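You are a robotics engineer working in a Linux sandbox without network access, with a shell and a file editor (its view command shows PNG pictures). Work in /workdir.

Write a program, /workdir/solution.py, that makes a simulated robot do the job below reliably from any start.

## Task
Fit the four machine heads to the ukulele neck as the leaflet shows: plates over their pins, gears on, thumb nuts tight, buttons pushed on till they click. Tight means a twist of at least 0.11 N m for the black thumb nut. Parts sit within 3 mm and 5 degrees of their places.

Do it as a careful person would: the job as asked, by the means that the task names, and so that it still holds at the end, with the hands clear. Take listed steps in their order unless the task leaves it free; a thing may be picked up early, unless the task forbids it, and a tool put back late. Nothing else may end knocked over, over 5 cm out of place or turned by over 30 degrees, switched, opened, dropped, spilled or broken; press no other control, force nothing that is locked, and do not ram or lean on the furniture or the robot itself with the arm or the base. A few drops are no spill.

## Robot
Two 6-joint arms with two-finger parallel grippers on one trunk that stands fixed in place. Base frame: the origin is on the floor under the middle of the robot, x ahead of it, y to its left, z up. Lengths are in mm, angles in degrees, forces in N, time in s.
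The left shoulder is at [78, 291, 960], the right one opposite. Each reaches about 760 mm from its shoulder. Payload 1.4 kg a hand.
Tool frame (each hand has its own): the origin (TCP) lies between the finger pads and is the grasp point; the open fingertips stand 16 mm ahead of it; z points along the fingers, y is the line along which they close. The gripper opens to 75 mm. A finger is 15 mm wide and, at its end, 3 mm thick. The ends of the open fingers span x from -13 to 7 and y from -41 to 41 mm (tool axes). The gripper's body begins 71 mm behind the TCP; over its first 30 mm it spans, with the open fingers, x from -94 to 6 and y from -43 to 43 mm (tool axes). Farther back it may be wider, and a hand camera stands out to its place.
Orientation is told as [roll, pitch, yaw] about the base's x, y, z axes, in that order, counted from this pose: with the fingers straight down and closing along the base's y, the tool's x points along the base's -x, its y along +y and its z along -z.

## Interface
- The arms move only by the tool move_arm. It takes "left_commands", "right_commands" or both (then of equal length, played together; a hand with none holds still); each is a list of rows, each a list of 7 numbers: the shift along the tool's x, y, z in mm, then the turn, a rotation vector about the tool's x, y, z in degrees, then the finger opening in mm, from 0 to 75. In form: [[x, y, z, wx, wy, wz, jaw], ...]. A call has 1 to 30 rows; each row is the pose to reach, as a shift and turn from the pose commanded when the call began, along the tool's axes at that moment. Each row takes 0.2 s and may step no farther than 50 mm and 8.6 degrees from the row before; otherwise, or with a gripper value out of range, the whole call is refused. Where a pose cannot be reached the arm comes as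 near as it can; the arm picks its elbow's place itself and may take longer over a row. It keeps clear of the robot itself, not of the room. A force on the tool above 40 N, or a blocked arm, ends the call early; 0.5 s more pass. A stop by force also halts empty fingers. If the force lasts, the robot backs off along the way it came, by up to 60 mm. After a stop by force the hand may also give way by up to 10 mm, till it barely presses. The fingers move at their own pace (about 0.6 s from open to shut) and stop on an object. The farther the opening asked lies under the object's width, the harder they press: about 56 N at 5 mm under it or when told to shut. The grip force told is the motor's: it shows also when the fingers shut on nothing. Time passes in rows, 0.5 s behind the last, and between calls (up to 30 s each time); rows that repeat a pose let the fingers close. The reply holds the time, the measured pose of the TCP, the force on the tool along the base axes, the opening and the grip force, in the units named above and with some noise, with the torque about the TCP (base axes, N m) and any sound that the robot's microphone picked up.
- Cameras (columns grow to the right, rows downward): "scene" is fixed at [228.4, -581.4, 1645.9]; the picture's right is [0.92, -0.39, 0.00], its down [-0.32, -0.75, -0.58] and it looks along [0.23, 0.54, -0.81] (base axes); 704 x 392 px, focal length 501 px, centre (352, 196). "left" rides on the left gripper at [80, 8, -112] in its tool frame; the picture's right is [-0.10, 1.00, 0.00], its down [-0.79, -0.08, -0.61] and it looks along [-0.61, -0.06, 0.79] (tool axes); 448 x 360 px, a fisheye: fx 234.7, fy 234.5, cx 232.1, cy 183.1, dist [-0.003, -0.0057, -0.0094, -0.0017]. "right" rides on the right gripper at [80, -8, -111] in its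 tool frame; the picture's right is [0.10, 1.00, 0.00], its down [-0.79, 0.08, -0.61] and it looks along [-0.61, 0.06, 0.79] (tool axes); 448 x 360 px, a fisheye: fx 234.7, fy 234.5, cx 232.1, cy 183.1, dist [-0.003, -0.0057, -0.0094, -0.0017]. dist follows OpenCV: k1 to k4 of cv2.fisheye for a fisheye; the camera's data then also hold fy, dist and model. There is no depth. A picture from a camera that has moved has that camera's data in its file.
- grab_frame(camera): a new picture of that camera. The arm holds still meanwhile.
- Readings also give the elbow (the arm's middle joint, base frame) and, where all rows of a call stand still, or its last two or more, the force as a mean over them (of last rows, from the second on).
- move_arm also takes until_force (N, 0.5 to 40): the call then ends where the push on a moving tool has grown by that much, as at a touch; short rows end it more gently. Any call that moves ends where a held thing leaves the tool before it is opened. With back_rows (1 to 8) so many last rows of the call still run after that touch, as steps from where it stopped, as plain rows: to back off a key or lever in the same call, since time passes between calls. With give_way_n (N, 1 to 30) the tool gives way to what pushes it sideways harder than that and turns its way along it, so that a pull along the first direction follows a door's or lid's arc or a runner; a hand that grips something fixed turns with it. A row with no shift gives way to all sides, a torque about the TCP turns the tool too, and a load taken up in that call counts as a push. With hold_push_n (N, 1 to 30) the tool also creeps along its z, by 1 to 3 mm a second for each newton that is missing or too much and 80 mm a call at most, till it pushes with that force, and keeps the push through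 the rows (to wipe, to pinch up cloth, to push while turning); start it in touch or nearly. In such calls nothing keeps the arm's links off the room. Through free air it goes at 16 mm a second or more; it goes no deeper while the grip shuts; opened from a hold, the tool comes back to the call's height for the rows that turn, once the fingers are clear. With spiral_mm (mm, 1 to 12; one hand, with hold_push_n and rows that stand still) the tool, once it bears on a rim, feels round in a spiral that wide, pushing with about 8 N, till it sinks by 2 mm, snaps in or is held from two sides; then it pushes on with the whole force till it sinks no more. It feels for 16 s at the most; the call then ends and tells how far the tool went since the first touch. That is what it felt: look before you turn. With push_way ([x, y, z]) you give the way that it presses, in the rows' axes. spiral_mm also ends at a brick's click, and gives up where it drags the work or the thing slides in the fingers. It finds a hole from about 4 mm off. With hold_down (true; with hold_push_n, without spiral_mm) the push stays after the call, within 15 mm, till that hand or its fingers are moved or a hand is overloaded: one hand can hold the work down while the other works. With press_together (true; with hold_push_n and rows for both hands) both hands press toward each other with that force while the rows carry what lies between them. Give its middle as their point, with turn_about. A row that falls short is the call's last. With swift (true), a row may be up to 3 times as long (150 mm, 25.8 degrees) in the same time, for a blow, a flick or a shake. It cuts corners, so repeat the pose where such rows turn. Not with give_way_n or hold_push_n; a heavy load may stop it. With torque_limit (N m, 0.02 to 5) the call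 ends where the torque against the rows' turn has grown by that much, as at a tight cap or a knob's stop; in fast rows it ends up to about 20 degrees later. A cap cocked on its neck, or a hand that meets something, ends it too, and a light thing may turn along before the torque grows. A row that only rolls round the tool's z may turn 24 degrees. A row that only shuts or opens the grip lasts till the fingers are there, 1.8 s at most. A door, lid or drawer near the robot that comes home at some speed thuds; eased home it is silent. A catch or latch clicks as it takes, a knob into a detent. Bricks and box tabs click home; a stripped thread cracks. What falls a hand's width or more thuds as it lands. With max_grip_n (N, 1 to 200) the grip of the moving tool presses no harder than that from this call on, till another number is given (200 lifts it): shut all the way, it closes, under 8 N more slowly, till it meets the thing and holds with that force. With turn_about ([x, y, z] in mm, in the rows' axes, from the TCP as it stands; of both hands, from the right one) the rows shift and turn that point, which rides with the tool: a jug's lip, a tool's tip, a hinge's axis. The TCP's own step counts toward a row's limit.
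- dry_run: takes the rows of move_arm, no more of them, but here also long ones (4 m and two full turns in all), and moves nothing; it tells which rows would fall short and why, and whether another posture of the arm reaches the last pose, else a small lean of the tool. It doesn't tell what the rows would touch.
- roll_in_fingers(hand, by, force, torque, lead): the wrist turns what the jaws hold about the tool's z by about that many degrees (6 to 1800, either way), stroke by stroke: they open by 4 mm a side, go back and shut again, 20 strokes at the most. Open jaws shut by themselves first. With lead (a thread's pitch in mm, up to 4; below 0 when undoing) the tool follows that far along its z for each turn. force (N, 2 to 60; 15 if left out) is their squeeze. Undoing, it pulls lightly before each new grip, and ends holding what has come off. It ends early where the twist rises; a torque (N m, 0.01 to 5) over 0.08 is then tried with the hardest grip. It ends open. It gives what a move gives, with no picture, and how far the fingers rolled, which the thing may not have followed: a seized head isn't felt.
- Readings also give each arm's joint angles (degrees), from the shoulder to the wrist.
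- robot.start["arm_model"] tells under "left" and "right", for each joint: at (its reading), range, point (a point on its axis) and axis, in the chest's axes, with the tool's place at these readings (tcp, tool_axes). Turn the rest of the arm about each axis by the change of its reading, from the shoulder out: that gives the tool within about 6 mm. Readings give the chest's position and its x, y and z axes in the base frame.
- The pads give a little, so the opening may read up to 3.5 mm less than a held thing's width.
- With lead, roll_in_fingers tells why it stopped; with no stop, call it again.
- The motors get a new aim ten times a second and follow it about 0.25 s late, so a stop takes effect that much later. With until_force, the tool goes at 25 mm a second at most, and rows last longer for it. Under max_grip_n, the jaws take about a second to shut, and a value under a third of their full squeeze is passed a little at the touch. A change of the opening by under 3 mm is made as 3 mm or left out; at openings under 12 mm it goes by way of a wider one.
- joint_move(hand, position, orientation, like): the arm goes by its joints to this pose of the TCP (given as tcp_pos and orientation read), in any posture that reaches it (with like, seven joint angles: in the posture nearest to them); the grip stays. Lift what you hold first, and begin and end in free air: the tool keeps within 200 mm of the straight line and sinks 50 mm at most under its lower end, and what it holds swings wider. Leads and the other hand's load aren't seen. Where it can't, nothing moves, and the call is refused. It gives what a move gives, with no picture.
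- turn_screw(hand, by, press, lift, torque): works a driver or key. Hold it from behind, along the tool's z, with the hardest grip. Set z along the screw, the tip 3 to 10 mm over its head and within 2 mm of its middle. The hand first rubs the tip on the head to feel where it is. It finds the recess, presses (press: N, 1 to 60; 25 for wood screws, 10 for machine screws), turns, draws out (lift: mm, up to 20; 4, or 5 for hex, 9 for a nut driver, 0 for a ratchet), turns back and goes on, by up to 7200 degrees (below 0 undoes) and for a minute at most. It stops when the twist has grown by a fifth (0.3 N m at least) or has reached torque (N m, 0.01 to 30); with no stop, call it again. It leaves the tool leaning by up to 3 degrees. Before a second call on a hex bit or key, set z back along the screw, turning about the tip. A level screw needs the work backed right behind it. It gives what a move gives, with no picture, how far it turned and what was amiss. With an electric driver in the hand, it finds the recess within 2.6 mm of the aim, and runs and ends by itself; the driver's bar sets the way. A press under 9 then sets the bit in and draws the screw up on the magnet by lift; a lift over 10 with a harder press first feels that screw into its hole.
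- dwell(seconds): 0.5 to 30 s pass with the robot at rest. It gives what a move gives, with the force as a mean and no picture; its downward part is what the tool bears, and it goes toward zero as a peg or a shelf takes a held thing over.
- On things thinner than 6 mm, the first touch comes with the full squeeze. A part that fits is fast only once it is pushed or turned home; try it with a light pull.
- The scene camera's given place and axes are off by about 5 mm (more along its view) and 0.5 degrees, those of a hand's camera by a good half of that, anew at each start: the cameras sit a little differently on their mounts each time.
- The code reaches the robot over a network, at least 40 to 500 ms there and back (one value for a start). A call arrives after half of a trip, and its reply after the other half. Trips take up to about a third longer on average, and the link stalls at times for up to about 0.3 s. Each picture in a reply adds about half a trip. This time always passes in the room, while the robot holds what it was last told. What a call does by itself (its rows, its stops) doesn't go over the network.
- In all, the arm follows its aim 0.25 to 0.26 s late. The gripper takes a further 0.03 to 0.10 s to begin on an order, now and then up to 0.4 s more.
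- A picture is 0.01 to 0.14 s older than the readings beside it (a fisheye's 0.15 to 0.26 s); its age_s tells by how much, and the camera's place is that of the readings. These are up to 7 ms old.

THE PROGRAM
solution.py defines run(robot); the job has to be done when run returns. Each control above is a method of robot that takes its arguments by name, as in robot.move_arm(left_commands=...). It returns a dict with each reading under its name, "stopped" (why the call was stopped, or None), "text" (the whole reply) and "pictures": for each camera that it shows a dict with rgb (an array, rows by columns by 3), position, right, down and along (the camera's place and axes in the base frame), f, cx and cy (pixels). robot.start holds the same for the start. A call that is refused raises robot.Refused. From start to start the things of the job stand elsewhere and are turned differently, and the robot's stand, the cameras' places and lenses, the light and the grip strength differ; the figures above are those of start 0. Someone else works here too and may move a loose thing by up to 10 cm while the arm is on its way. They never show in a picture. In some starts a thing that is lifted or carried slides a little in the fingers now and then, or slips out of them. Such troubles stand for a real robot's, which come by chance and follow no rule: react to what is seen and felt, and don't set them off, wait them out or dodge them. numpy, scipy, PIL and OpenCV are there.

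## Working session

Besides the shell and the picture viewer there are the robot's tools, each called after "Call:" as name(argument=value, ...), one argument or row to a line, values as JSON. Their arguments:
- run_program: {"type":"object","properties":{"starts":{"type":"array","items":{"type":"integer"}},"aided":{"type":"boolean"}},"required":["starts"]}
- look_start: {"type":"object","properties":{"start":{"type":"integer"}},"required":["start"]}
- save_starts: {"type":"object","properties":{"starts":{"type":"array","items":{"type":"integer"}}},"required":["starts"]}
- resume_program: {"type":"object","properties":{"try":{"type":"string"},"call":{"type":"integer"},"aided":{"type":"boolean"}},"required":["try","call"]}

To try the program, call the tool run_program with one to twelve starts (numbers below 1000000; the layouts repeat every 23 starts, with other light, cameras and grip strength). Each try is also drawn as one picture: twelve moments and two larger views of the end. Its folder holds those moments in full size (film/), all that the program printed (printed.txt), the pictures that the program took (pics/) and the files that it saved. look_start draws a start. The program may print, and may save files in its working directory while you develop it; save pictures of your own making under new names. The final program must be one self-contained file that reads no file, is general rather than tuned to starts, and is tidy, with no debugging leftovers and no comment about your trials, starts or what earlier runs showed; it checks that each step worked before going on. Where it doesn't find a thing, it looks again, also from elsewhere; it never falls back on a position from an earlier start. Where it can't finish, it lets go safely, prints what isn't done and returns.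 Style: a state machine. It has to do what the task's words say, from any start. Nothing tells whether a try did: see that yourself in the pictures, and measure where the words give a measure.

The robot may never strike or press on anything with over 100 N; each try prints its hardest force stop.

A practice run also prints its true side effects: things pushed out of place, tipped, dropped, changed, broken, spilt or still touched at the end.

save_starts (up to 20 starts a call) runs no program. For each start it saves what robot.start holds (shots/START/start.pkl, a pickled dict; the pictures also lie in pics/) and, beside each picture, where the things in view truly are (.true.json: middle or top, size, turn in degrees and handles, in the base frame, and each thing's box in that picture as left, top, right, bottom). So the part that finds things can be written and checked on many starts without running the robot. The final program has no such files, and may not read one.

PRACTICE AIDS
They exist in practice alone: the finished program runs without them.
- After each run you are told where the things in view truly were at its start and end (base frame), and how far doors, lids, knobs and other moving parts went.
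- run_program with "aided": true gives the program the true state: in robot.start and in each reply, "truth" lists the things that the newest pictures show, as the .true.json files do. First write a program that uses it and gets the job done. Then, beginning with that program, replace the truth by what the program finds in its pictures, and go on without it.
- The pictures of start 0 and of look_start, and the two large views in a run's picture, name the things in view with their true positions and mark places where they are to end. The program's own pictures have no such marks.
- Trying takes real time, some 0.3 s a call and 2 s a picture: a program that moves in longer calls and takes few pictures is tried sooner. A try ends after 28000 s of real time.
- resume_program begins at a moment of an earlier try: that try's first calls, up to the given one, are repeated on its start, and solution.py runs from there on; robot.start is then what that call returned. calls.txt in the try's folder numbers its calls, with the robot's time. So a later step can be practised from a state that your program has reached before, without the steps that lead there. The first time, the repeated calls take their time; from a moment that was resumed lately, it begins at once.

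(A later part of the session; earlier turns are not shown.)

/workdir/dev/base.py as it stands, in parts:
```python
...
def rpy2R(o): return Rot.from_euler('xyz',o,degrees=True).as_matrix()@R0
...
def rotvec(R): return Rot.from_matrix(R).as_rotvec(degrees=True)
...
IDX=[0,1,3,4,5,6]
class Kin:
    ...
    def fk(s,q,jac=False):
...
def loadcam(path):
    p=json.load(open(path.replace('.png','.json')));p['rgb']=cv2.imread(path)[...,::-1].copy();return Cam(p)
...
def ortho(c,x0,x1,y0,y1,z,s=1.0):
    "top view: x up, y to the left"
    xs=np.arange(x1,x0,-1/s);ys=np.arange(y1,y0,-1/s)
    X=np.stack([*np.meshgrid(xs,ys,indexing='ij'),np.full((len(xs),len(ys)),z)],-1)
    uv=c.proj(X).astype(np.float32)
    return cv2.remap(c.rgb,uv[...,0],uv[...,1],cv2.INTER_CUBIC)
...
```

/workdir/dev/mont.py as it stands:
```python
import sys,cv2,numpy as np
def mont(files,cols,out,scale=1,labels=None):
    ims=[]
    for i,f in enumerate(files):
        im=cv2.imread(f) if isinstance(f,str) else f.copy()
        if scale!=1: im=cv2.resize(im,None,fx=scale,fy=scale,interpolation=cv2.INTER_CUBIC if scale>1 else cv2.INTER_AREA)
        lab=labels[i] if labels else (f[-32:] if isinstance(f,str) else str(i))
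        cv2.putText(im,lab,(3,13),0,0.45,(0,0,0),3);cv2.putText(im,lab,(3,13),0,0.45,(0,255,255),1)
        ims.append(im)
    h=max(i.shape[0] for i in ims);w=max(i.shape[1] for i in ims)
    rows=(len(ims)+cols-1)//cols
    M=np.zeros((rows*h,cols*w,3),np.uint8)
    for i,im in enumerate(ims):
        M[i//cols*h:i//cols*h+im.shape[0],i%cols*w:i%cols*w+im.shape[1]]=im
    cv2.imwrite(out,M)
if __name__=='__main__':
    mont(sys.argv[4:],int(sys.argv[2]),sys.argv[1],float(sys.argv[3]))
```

Call:
run_program(
  starts=[3],
)

```text
start 3: the program ran to its end; ended at 313 s after 261 calls; force stops 0; side effects: none; picture: runs/011_start3/film.png
truly, at the start (base frame, mm): machine head middle [406.0, -42.0, 746.0], turned -55.0 degrees; brass gear middle [400.0, 129.0, 744.0], turned 0.0 degrees; machine head middle [376.0, -141.0, 746.0], turned -90.0 degrees; brass gear middle [558.0, 210.0, 744.0], turned -89.0 degrees; machine head middle [384.0, -223.0, 746.0], turned -87.0 degrees; brass gear middle [390.0, 210.0, 744.0], turned -102.0 degrees; machine head middle [422.0, -307.0, 746.0], turned -124.0 degrees; brass gear middle [624.0, 241.0, 744.0], turned 13.0 degrees; black thumb nut middle [329.0, 214.0, 745.0], turned 167.0 degrees; tuning button middle [300.0, 161.0, 744.0], turned -77.0 degrees; black thumb nut middle [507.0, 192.0, 745.0], turned 100.0 degrees; tuning button middle [286.0, 101.0, 744.0], turned -103.0 degrees; black thumb nut middle [386.0, 39.0, 745.0], turned -121.0 degrees; tuning button middle [277.0, 16.0, 744.0], turned -83.0 degrees; black thumb nut middle [453.0, -133.0, 745.0], turned -9.0 degrees; tuning button middle [281.0, -68.0, 744.0], turned -82.0 degrees
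truly, at the end (base frame, mm): machine head middle [406.0, -42.0, 746.0], turned -55.0 degrees; brass gear middle [400.0, 129.0, 744.0], turned 0.0 degrees; machine head middle [376.0, -141.0, 746.0], turned -90.0 degrees; brass gear middle [558.0, 210.0, 744.0], turned -89.0 degrees; machine head middle [384.0, -223.0, 746.0], turned -87.0 degrees; brass gear middle [390.0, 210.0, 744.0], turned -102.0 degrees; machine head middle [422.0, -307.0, 746.0], turned -124.0 degrees; brass gear middle [624.0, 241.0, 744.0], turned 13.0 degrees; black thumb nut middle [329.0, 214.0, 745.0], turned 167.0 degrees; tuning button middle [300.0, 161.0, 744.0], turned -77.0 degrees; black thumb nut middle [507.0, 192.0, 745.0], turned 100.0 degrees; tuning button middle [286.0, 101.0, 744.0], turned -103.0 degrees; black thumb nut middle [386.0, 39.0, 745.0], turned -121.0 degrees; tuning button middle [277.0, 16.0, 744.0], turned -83.0 degrees; black thumb nut middle [453.0, -133.0, 745.0], turned -9.0 degrees; tuning button middle [281.0, -68.0, 744.0], turned -82.0 degrees
t: 313.3
left_tcp_pos: [278.3, 400.5, 980.1]
left_orientation: [0.0, 0.1, 0.0]
left_force: [0.0, -0.4, 0.4]
left_mean force: [0.02, -0.24, -0.12]
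left_wrist_torque: [0.02, -0.03, -0.01]
left_finger_gap: 75.1
left_finger_force: 0.1
left_joint angles: [-20.9, 2.0, 0.0, 102.6, 75.5, 90.1, -20.9]
left_elbow: [86.8, 310.0, 1223.9]
right_tcp_pos: [339.1, -198.8, 863.9]
right_orientation: [-0.1, -2.1, 40.0]
right_force: [0.0, 0.2, -0.3]
right_mean force: [0.19, 0.0, -0.15]
right_wrist_torque: [-0.02, -0.02, 0.01]
right_finger_gap: 40.0
right_finger_force: 0.1
right_joint angles: [22.2, 17.8, 0.0, 110.7, 49.5, 89.5, -17.8]
right_elbow: [153.0, -262.0, 1210.9]
right joints allow a turn about the tool's z of: [140.0, -100.0]
chest position: [0.0, -0.1, 960.0]
chest axes: [[1.0, 0.0, 0.0], [0.0, 1.0, 0.0], [0.0, 0.0, 1.0]]
```

```bash
cd /workdir && cat > dev/t1.py <<'E'
from cal import *
st,log=pickle.load(open('runs/011_start3/log.pkl','rb'))
k=Kin(st,'right')
def qof(r):
    q=np.array(r['right_joint angles'])[IDX];p=np.array(r['right_tcp_pos']);R=rpy2R(r['right_orientation'])
    pp,RR,J,_=k.fk(q,True)
    e=np.r_[p-pp,rotvec(R@RR.T)];W=np.r_[[.05]*3,[.04]*3]
    return q+np.linalg.solve((J.T/W**2)@J+np.eye(6)/.035**2,J.T@(e/W**2)),J
for i,(tag,qs,r) in enumerate(log[:130]):
    q,J=qof(r)
    tau=J[:3].T@np.array(r['right_force'])/1000*180/np.pi+J[3:].T@np.array(r['right_wrist_torque'])
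    if tag=='ramp' and i>40: continue
    if tag=='off' or (tag=='rand' and i>88):continue
    print(tag,round(r['t'],1),(qs[-1]-log[0][1][0])[0].round(2),q-qs[-1],tau,np.array(r['right_tcp_pos'])-k.fk(qs[-1])[0])
E
python3 dev/t1.py
```

```text
ramp 5.6 0.0 [-0.21 -0.03 -0.12  0.34 -0.1  -0.11] [-0.06  0.08 -0.21 -0.24  0.01  0.05] [ 0.1  -1.6   0.59]
ramp 6.5 0.1 [-0.22 -0.23  0.17 -0.23 -0.19 -0.22] [-0.01 -0.32 -0.61 -0.38 -0.01  0.05] [ 0.98 -0.84  0.96]
ramp 7.5 0.2 [-0.06 -0.14 -0.   -0.02  0.04 -0.12] [ 0.18  0.   -0.02 -0.01 -0.08 -0.03] [ 0.56 -0.36  1.01]
ramp 8.4 0.3 [-0.12 -0.28  0.24 -0.35 -0.09 -0.24] [-0.58 -0.06 -0.22 -0.17  0.22 -0.08] [ 0.84 -0.39  1.06]
ramp 9.4 0.4 [-0.22 -0.36  0.16 -0.36 -0.27 -0.34] [ 0.08 -0.2  -0.14 -0.02 -0.01 -0.04] [ 1.52 -0.31  2.  ]
ramp 10.3 0.5 [-0.06 -0.4   0.08 -0.48  0.02 -0.35] [ 0.02  0.08  0.14  0.07  0.02 -0.03] [2.1  0.58 2.73]
ramp 11.3 0.6 [-0.22 -0.32 -0.01 -0.24 -0.29 -0.54] [-0.33 -0.18  0.    0.09  0.13 -0.03] [ 1.79 -0.12  2.46]
ramp 12.3 0.7 [-0.04 -0.21 -0.14  0.09  0.03 -0.12] [ 0.16  0.3  -0.27 -0.4  -0.06  0.06] [ 0.77 -0.02  2.08]
ramp 13.3 0.8 [-0.14 -0.24 -0.11 -0.14 -0.07 -0.16] [-0.09 -0.23 -0.51 -0.34  0.02  0.01] [1.76 0.08 2.29]
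ramp 14.2 0.9 [-0.26 -0.31 -0.2  -0.24 -0.19 -0.33] [-0.12  0.13  0.1  -0.    0.05 -0.02] [2.95 0.09 3.2 ]
ramp 15.2 1.0 [-0.17 -0.16 -0.13  0.02 -0.05 -0.32] [-0.3   0.23  0.47  0.3   0.14 -0.07] [ 1.44 -0.59  1.7 ]
ramp 16.1 1.1 [-0.24 -0.32  0.01 -0.2  -0.17 -0.41] [-0.34  0.15 -0.06 -0.13  0.13 -0.02] [ 1.83 -0.57  2.29]
ramp 17.1 1.2 [-0.25 -0.35  0.17 -0.34 -0.26 -0.5 ] [-0.45 -0.13  0.42  0.47  0.16 -0.08] [ 1.52 -0.64  1.78]
ramp 18.0 1.1 [-0.21 -0.3   0.3  -0.21 -0.19 -0.42] [ 0.15  0.34  0.42  0.19 -0.04 -0.03] [ 0.33 -1.27  0.79]
ramp 19.0 1.0 [-0.15 -0.13  0.18  0.04 -0.07 -0.34] [ 0.25  0.    0.25  0.22 -0.07 -0.02] [-0.26 -1.59  0.  ]
ramp 19.9 0.9 [-0.07 -0.1   0.15  0.01  0.06 -0.22] [ 0.07  0.04 -0.1  -0.11 -0.04  0.02] [-0.15 -1.11  0.  ]
ramp 20.9 0.8 [ 0.02  0.04  0.11  0.14  0.14 -0.13] [ 0.07  0.35  0.38  0.17 -0.01 -0.03] [-0.84 -1.02 -0.81]
ramp 21.8 0.7 [ 0.11  0.17 -0.07  0.2   0.24 -0.05] [-0.23  0.24  0.42  0.28  0.09 -0.04] [-0.63 -0.32 -0.92]
ramp 22.8 0.6 [0.03 0.22 0.07 0.14 0.05 0.04] [-0.07  0.14  0.05 -0.03  0.05  0.01] [-1.11 -0.62 -1.94]
ramp 23.8 0.5 [ 0.15  0.25 -0.22  0.24  0.21  0.07] [ 0.4  -0.17 -0.69 -0.52 -0.19  0.11] [-0.5   0.38 -0.87]
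ramp 24.8 0.4 [ 0.25  0.36 -0.02  0.17  0.31  0.16] [ 0.04 -0.05  0.02  0.06  0.02 -0.04] [-1.48  0.29 -2.5 ]
ramp 25.7 0.3 [0.24 0.5  0.01 0.28 0.05 0.25] [-0.09  0.66  1.07  0.66  0.03 -0.04] [-2.56  0.41 -3.74]
ramp 26.7 0.2 [ 0.23  0.32 -0.05  0.23  0.21  0.26] [ 0.11  0.08 -0.1  -0.13 -0.04 -0.01] [-1.64  0.44 -2.19]
ramp 27.6 0.1 [ 0.23  0.45 -0.34  0.46  0.24  0.29] [-0.34 -0.07  0.33  0.35  0.12 -0.03] [-1.22  0.66 -1.84]
ramp 28.6 0.0 [ 0.11  0.5  -0.22  0.44 -0.06  0.18] [ 0.14 -0.25 -0.39 -0.24 -0.02  0.05] [-1.7   0.2  -2.81]
ramp 29.5 -0.1 [ 0.25  0.47 -0.12  0.26  0.12  0.27] [ 0.39 -0.14 -0.36 -0.26 -0.15  0.06] [-1.77  0.84 -2.97]
ramp 30.5 -0.2 [ 0.35  0.57 -0.02  0.36  0.22  0.37] [ 0.22 -0.01  0.09  0.08 -0.1   0.02] [-2.95  0.69 -4.25]
ramp 31.4 -0.3 [ 0.18  0.49 -0.06  0.26  0.03  0.36] [ 0.    0.47  0.83  0.5  -0.03  0.05] [-1.92  0.54 -3.43]
ramp 32.4 -0.4 [ 0.29  0.47  0.04  0.03  0.21 -0.01] [-0.16  0.02 -0.11 -0.1   0.06  0.01] [-1.69  0.8  -3.62]
ramp 33.3 -0.5 [ 0.36  0.58 -0.02  0.16  0.23  0.07] [ 0.29  0.31  0.31  0.11 -0.1   0.01] [-2.25  1.06 -4.21]
ramp 34.3 -0.6 [ 0.16  0.46  0.08 -0.01  0.12  0.14] [-0.48 -0.15 -0.53 -0.42  0.22 -0.03] [-1.32  0.33 -3.71]
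ramp 35.2 -0.7 [ 0.17  0.55 -0.21  0.27  0.22  0.17] [-0.15  0.43  0.46  0.2   0.07 -0.  ] [-0.98  0.31 -3.12]
ramp 36.1 -0.8 [ 0.28  0.29 -0.11  0.06  0.34  0.17] [-0.42 -0.51 -0.74 -0.4   0.17  0.  ] [-0.64  1.09 -1.54]
ramp 37.1 -0.9 [ 0.13  0.34 -0.03  0.16  0.1   0.25] [ 0.33  0.52  0.82  0.47 -0.14  0.02] [-1.2   0.28 -2.46]
ramp 38.0 -1.0 [ 0.23  0.46 -0.23  0.35  0.21  0.28] [ 0.17  0.43  0.61  0.34 -0.05  0.02] [-1.36  0.77 -2.49]
ramp 39.0 -1.1 [ 0.05  0.27  0.08 -0.04 -0.04  0.06] [-0.04  0.28  0.47  0.23 -0.01  0.01] [-0.81  0.17 -2.42]
ramp 40.0 -1.2 [0.16 0.35 0.06 0.14 0.12 0.06] [ 0.27  0.15  0.34  0.24 -0.13  0.02] [-1.56  0.08 -3.06]
ramp 41.0 -1.1 [ 0.05  0.18  0.   -0.03  0.05 -0.01] [ 0.   -0.58 -1.13 -0.71  0.03  0.09] [-0.21  0.17 -1.32]
ramp 42.0 -1.0 [ 0.19  0.03 -0.03 -0.04 -0.07 -0.03] [-0.01  0.02 -0.44 -0.38  0.01  0.01] [-0.66  1.57  0.01]
ramp 42.9 -0.9 [-0.14  0.06  0.08 -0.23 -0.19 -0.22] [ 0.15  0.14  0.71  0.56 -0.07  0.01] [ 0.7  -0.32 -0.66]
ramp 43.9 -0.8 [-0.12 -0.08  0.01 -0.01 -0.28 -0.24] [-0.05  0.25  0.43  0.28  0.01  0.  ] [ 0.16 -0.21  0.56]
('dith', 1.0, 6) 61.2 0.0 [-0.01  0.11 -0.12  0.04  0.04 -0.07] [ 0.17  0.21  0.14  0.02 -0.03 -0.01] [ 0.4  -0.   -0.21]
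('dith', 1.0, 12) 65.5 0.0 [ 0.06 -0.09  0.1  -0.04  0.01 -0.04] [-0.05 -0.18 -0.35 -0.21  0.04  0.  ] [-0.4   0.2   0.19]
('dith', 0.7, 8) 69.0 0.0 [ 0.03  0.14 -0.03 -0.05  0.04 -0.15] [-0.37  0.23  0.09 -0.04  0.15 -0.04] [ 0.1   0.1  -0.81]
('dith', 0.5, 8) 72.5 0.0 [-0.04 -0.04  0.14 -0.15  0.04 -0.04] [-0.06 -0.07 -0.23 -0.18  0.01  0.03] [ 0.2  -0.4  -0.31]
('dith', 1.0, 6) 75.7 0.0 [ 0.06 -0.    0.08  0.05  0.12 -0.07] [-0.02  0.17  0.66  0.51  0.02 -0.08] [-0.6  -0.3  -0.41]
('dith', 1.0, 12) 80.0 0.0 [ 0.04  0.1  -0.06 -0.    0.11 -0.04] [-0.18 -0.12 -0.04  0.02  0.1  -0.02] [ 0.2   0.1  -0.41]
('dith', 0.7, 8) 83.5 0.0 [-0.04  0.02 -0.13 -0.   -0.16 -0.14] [ 0.2   0.06 -0.15 -0.17 -0.07 -0.01] [0.5  0.4  0.49]
('dith', 0.5, 8) 87.0 0.0 [ 0.09 -0.01  0.06 -0.06  0.1  -0.02] [-0.09 -0.    0.24  0.23  0.04 -0.02] [-0.3   0.3  -0.21]
('dith', 1.0, 6) 90.1 0.0 [-0.04 -0.01  0.07 -0.06  0.01 -0.04] [ 0.06 -0.06  0.15  0.14 -0.05 -0.03] [ 0.1  -0.3  -0.21]
('dith', 1.0, 12) 94.4 0.0 [-0.   -0.06 -0.12  0.17  0.   -0.02] [-0.05  0.19  0.45  0.32 -0.01 -0.02] [ 0.   -0.    0.89]
('dith', 0.7, 8) 97.9 0.0 [ 0.06 -0.05 -0.01 -0.02  0.12 -0.04] [-0.31 -0.07 -0.2  -0.13  0.14 -0.01] [0.1  0.2  0.49]
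('dith', 0.5, 8) 101.4 0.0 [-0.04  0.09 -0.    0.07 -0.08  0.03] [-0.38 -0.2   0.38  0.47  0.12 -0.04] [-0.3  -0.3  -0.71]
rand 102.4 0.87 [-0.08  0.14 -0.05  0.17 -0.06 -0.18] [ 0.17 -0.56 -1.1  -0.69 -0.04  0.03] [-0.24 -0.89 -0.93]
rand 103.5 0.72 [-0.03 -0.62  0.11 -0.36  0.    0.16] [-0.24  0.04 -0.04 -0.07  0.11 -0.01] [1.62 0.96 4.18]
rand 104.5 0.73 [-0.09  0.63 -0.14 -0.03  0.02 -0.03] [ 0.05 -0.03 -0.33 -0.3   0.06  0.02] [ 0.41 -0.65 -3.88]
rand 105.6 0.42 [ 0.05  0.42  0.26  0.19  0.22 -0.33] [-0.12  0.39  0.21 -0.02  0.04 -0.06] [-2.01 -2.03 -4.52]
rand 106.6 -0.87 [-0.01 -0.42  0.13 -0.26 -0.41 -0.35] [ 0.02  0.03 -0.14 -0.15  0.03  0.01] [0.26 1.22 2.49]
rand 107.7 0.81 [-0.39 -0.33 -0.14  0.   -0.14  0.04] [ 0.16 -0.7  -0.65 -0.21 -0.05 -0.01] [ 2.43 -1.28  3.07]
rand 108.7 1.09 [-0.22  0.41  0.08  0.38  0.16 -0.41] [-0.13  0.23  0.3   0.14  0.04 -0.03] [-0.82 -3.53 -3.72]
rand 109.8 0.44 [ 0.04  0.48 -0.04  0.04 -0.42 -0.04] [-0.24  0.14  0.3   0.2   0.07 -0.02] [-1.35  0.94 -3.32]
rand 110.8 0.19 [ 0.09 -0.45 -0.06 -0.19 -0.05  0.05] [-0.31  0.41  0.87  0.59  0.08 -0.01] [1.04 1.8  3.6 ]
wait 129.9 0.9 [-0.17 -0.41 -0.35 -0.18 -0.08 -0.24] [ 0.12  0.09  0.07  0.02 -0.07  0.02] [3.35 0.89 4.6 ]
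wait 131.3 0.9 [-0.16 -0.4  -0.36 -0.17 -0.05 -0.24] [-0.2   0.03  0.11  0.09  0.07 -0.03] [3.35 0.89 4.6 ]
wait 132.6 0.9 [-0.15 -0.4  -0.35 -0.17 -0.05 -0.23] [-0.09 -0.11 -0.06  0.01  0.03 -0.01] [3.25 0.89 4.5 ]
wait 134.9 -0.9 [0.17 0.51 0.51 0.16 0.2  0.03] [-0.18 -0.11  0.04  0.11  0.09  0.01] [-3.7  -1.62 -6.46]
wait 136.3 -0.9 [0.16 0.51 0.5  0.16 0.21 0.07] [ 0.16 -0.06  0.02  0.05 -0.09  0.03] [-3.6  -1.62 -6.36]
wait 137.6 -0.9 [0.16 0.49 0.5  0.14 0.23 0.07] [ 0.17  0.14  0.22  0.14 -0.06  0.01] [-3.5  -1.62 -6.26]
wait 139.9 0.9 [-0.09 -0.35 -0.16 -0.18 -0.1  -0.23] [-0.23 -0.38 -0.33 -0.12  0.11 -0.01] [2.05 0.79 3.3 ]
wait 141.3 0.9 [-0.08 -0.34 -0.17 -0.18 -0.1  -0.23] [ 0.2  -0.25 -0.23 -0.1  -0.09  0.03] [2.05 0.89 3.3 ]
wait 142.6 0.9 [-0.07 -0.34 -0.17 -0.18 -0.08 -0.23] [-0.15 -0.32 -0.18  0.    0.05 -0.02] [2.05 0.89 3.3 ]
wait 144.9 -0.9 [ 0.25  0.64 -0.03  0.28  0.34  0.14] [ 0.09  0.44  0.41  0.14 -0.04  0.03] [-2.   -0.12 -4.76]
wait 146.3 -0.9 [ 0.24  0.64 -0.04  0.28  0.34  0.14] [ 0.09  0.42  0.31  0.06 -0.03  0.  ] [-1.9  -0.12 -4.66]
wait 147.7 -0.9 [ 0.24  0.63 -0.05  0.28  0.34  0.14] [ 0.1   0.31  0.35  0.17 -0.03  0.03] [-1.9  -0.12 -4.56]
wait 150.0 0.9 [-0.33 -0.51 -0.18 -0.52 -0.27 -0.44] [ 0.4  -0.05 -0.05 -0.02 -0.16  0.04] [4.25 0.59 4.7 ]
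wait 151.3 0.9 [-0.33 -0.51 -0.17 -0.52 -0.27 -0.44] [-0.11  0.25  0.27  0.12  0.01  0.01] [4.15 0.59 4.6 ]
wait 152.7 0.9 [-0.32 -0.52 -0.12 -0.55 -0.27 -0.43] [ 0.06 -0.37 -0.19  0.01 -0.    0.01] [4.05 0.59 4.5 ]
wait 155.0 -0.9 [0.18 0.74 0.1  0.42 0.14 0.14] [ 0.14 -0.07 -0.1  -0.07 -0.08  0.04] [-3.2  -0.82 -6.26]
wait 156.3 -0.9 [0.17 0.76 0.05 0.45 0.14 0.14] [ 0.27  0.06 -0.07 -0.09 -0.11  0.05] [-3.1  -0.82 -6.16]
wait 157.7 -0.9 [0.17 0.75 0.04 0.45 0.14 0.14] [-0.13 -0.09  0.01  0.07  0.01  0.01] [-3.   -0.82 -6.06]
```

```bash
cd /workdir
cat > dev/t1.py <<'E'
from cal import *
import collections
def feat(rgb):
    l=np.log(rgb.astype(np.float32)+4);return np.stack([l[...,0]-l[...,1],l[...,1]-l[...,2],l[...,1]],-1)
S=collections.defaultdict(list);ims=[]
for s in list(range(23)):
  for side in('left','right'):
    rgb=cv2.imread(f'shots/{s}/pics/000_{side}.png')[...,::-1];F=feat(cv2.GaussianBlur(rgb,(0,0),.7))
    T=[t for t in json.load(open(f'shots/{s}/pics/000_{side}.true.json'))['things'] if 'box' in t]
    ring=[];ins=[]
    for t in T:
        l,tp,r,b=t['box']
        if min(l,tp)<8 or r>438 or b>350 or r-l<8:continue
        ring.append(np.median(np.r_[F[tp-4,l:r],F[b+4,l:r],F[tp:b,l-4],F[tp:b,r+4]],0))
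        w,h=(r-l)//4,(b-tp)//4
        ins.append((t['name'],np.median(F[tp+h:b-h,l+w:r-w].reshape(-1,3),0)))
    if len(ring)<3:continue
    B=np.median(ring,0);S['bench'].append(B)
    for r in ring:S['ring'].append(r-B)
    for (n,v),r in zip(ins,ring):S[n].append(v-[B[0],B[1],r[2]])
    m=(F[...,0]-B[0]>.3)&(F[...,2]-B[2]>-1.6)&(F[...,1]-B[1]<.3)
    if m.sum()>500:S['wood'].append(np.median(F[m],0)-B)
for n,v in S.items(): print(n,len(v),*np.percentile(v,[2,15,50,85,98],axis=0).T)
for s in (1,9,7,15):
    c=loadcam(f'shots/{s}/pics/000_scene.png');im=ortho(c,-250,350,-600,600,893,.6)[...,::-1].copy()
    for x in range(-200,351,100): cv2.line(im,(0,int((350-x)*.6)),(720,int((350-x)*.6)),(0,255,0) if x else (0,0,255),1)
    for y in range(-500,501,100): cv2.line(im,(int((600-y)*.6),0),(int((600-y)*.6),360),(0,255,0) if y else (0,0,255),1)
    ims.append(im)
mont(ims,2,'out/m.png')
E
python3 dev/t1.py; grep -h -o '"name": "machine head leaflet".\{0,200\}' -r runs shots | head -3; grep -l leaflet -r runs shots | head
```

```text
bench 46 [0.15 0.17 0.2  0.24 0.29] [0.39 0.41 0.43 0.47 0.5 ] [4.58 4.66 4.8  4.97 5.07]
ring 632 [-0.02 -0.01  0.    0.02  0.03] [-0.03 -0.01  0.    0.02  0.03] [-0.34 -0.14  0.    0.1   0.17]
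machine head 167 [-0.14 -0.12 -0.1  -0.08 -0.04] [-0.28 -0.25 -0.22 -0.19 -0.14] [-0.39 -0.25 -0.15 -0.04  0.1 ]
brass gear 147 [0.06 0.1  0.12 0.14 0.17] [0.43 0.48 0.53 0.56 0.64] [-0.66 -0.47 -0.35 -0.21  0.04]
tuning button 181 [-0.14 -0.13 -0.12 -0.11 -0.1 ] [-0.23 -0.22 -0.2  -0.19 -0.18] [0.24 0.29 0.34 0.39 0.52]
black thumb nut 125 [-0.04 -0.    0.05  0.1   0.16] [-0.15 -0.05  0.07  0.19  0.3 ] [-2.19 -1.99 -1.77 -1.51 -1.33]
lamp jewel 11 [0.27 0.31 0.48 0.76 0.93] [-0.18 -0.15 -0.07 -0.02  0.04] [-0.94 -0.91 -0.79 -0.59 -0.52]
wood 33 [0.32 0.32 0.33 0.33 0.4 ] [-0.09  0.    0.04  0.05  0.09] [-0.85 -0.74 -0.65 -0.58 -0.52]
fuse cap 1 [-0.1 -0.1 -0.1 -0.1 -0.1] [-0.22 -0.22 -0.22 -0.22 -0.22] [-0.94 -0.94 -0.94 -0.94 -0.94]
```

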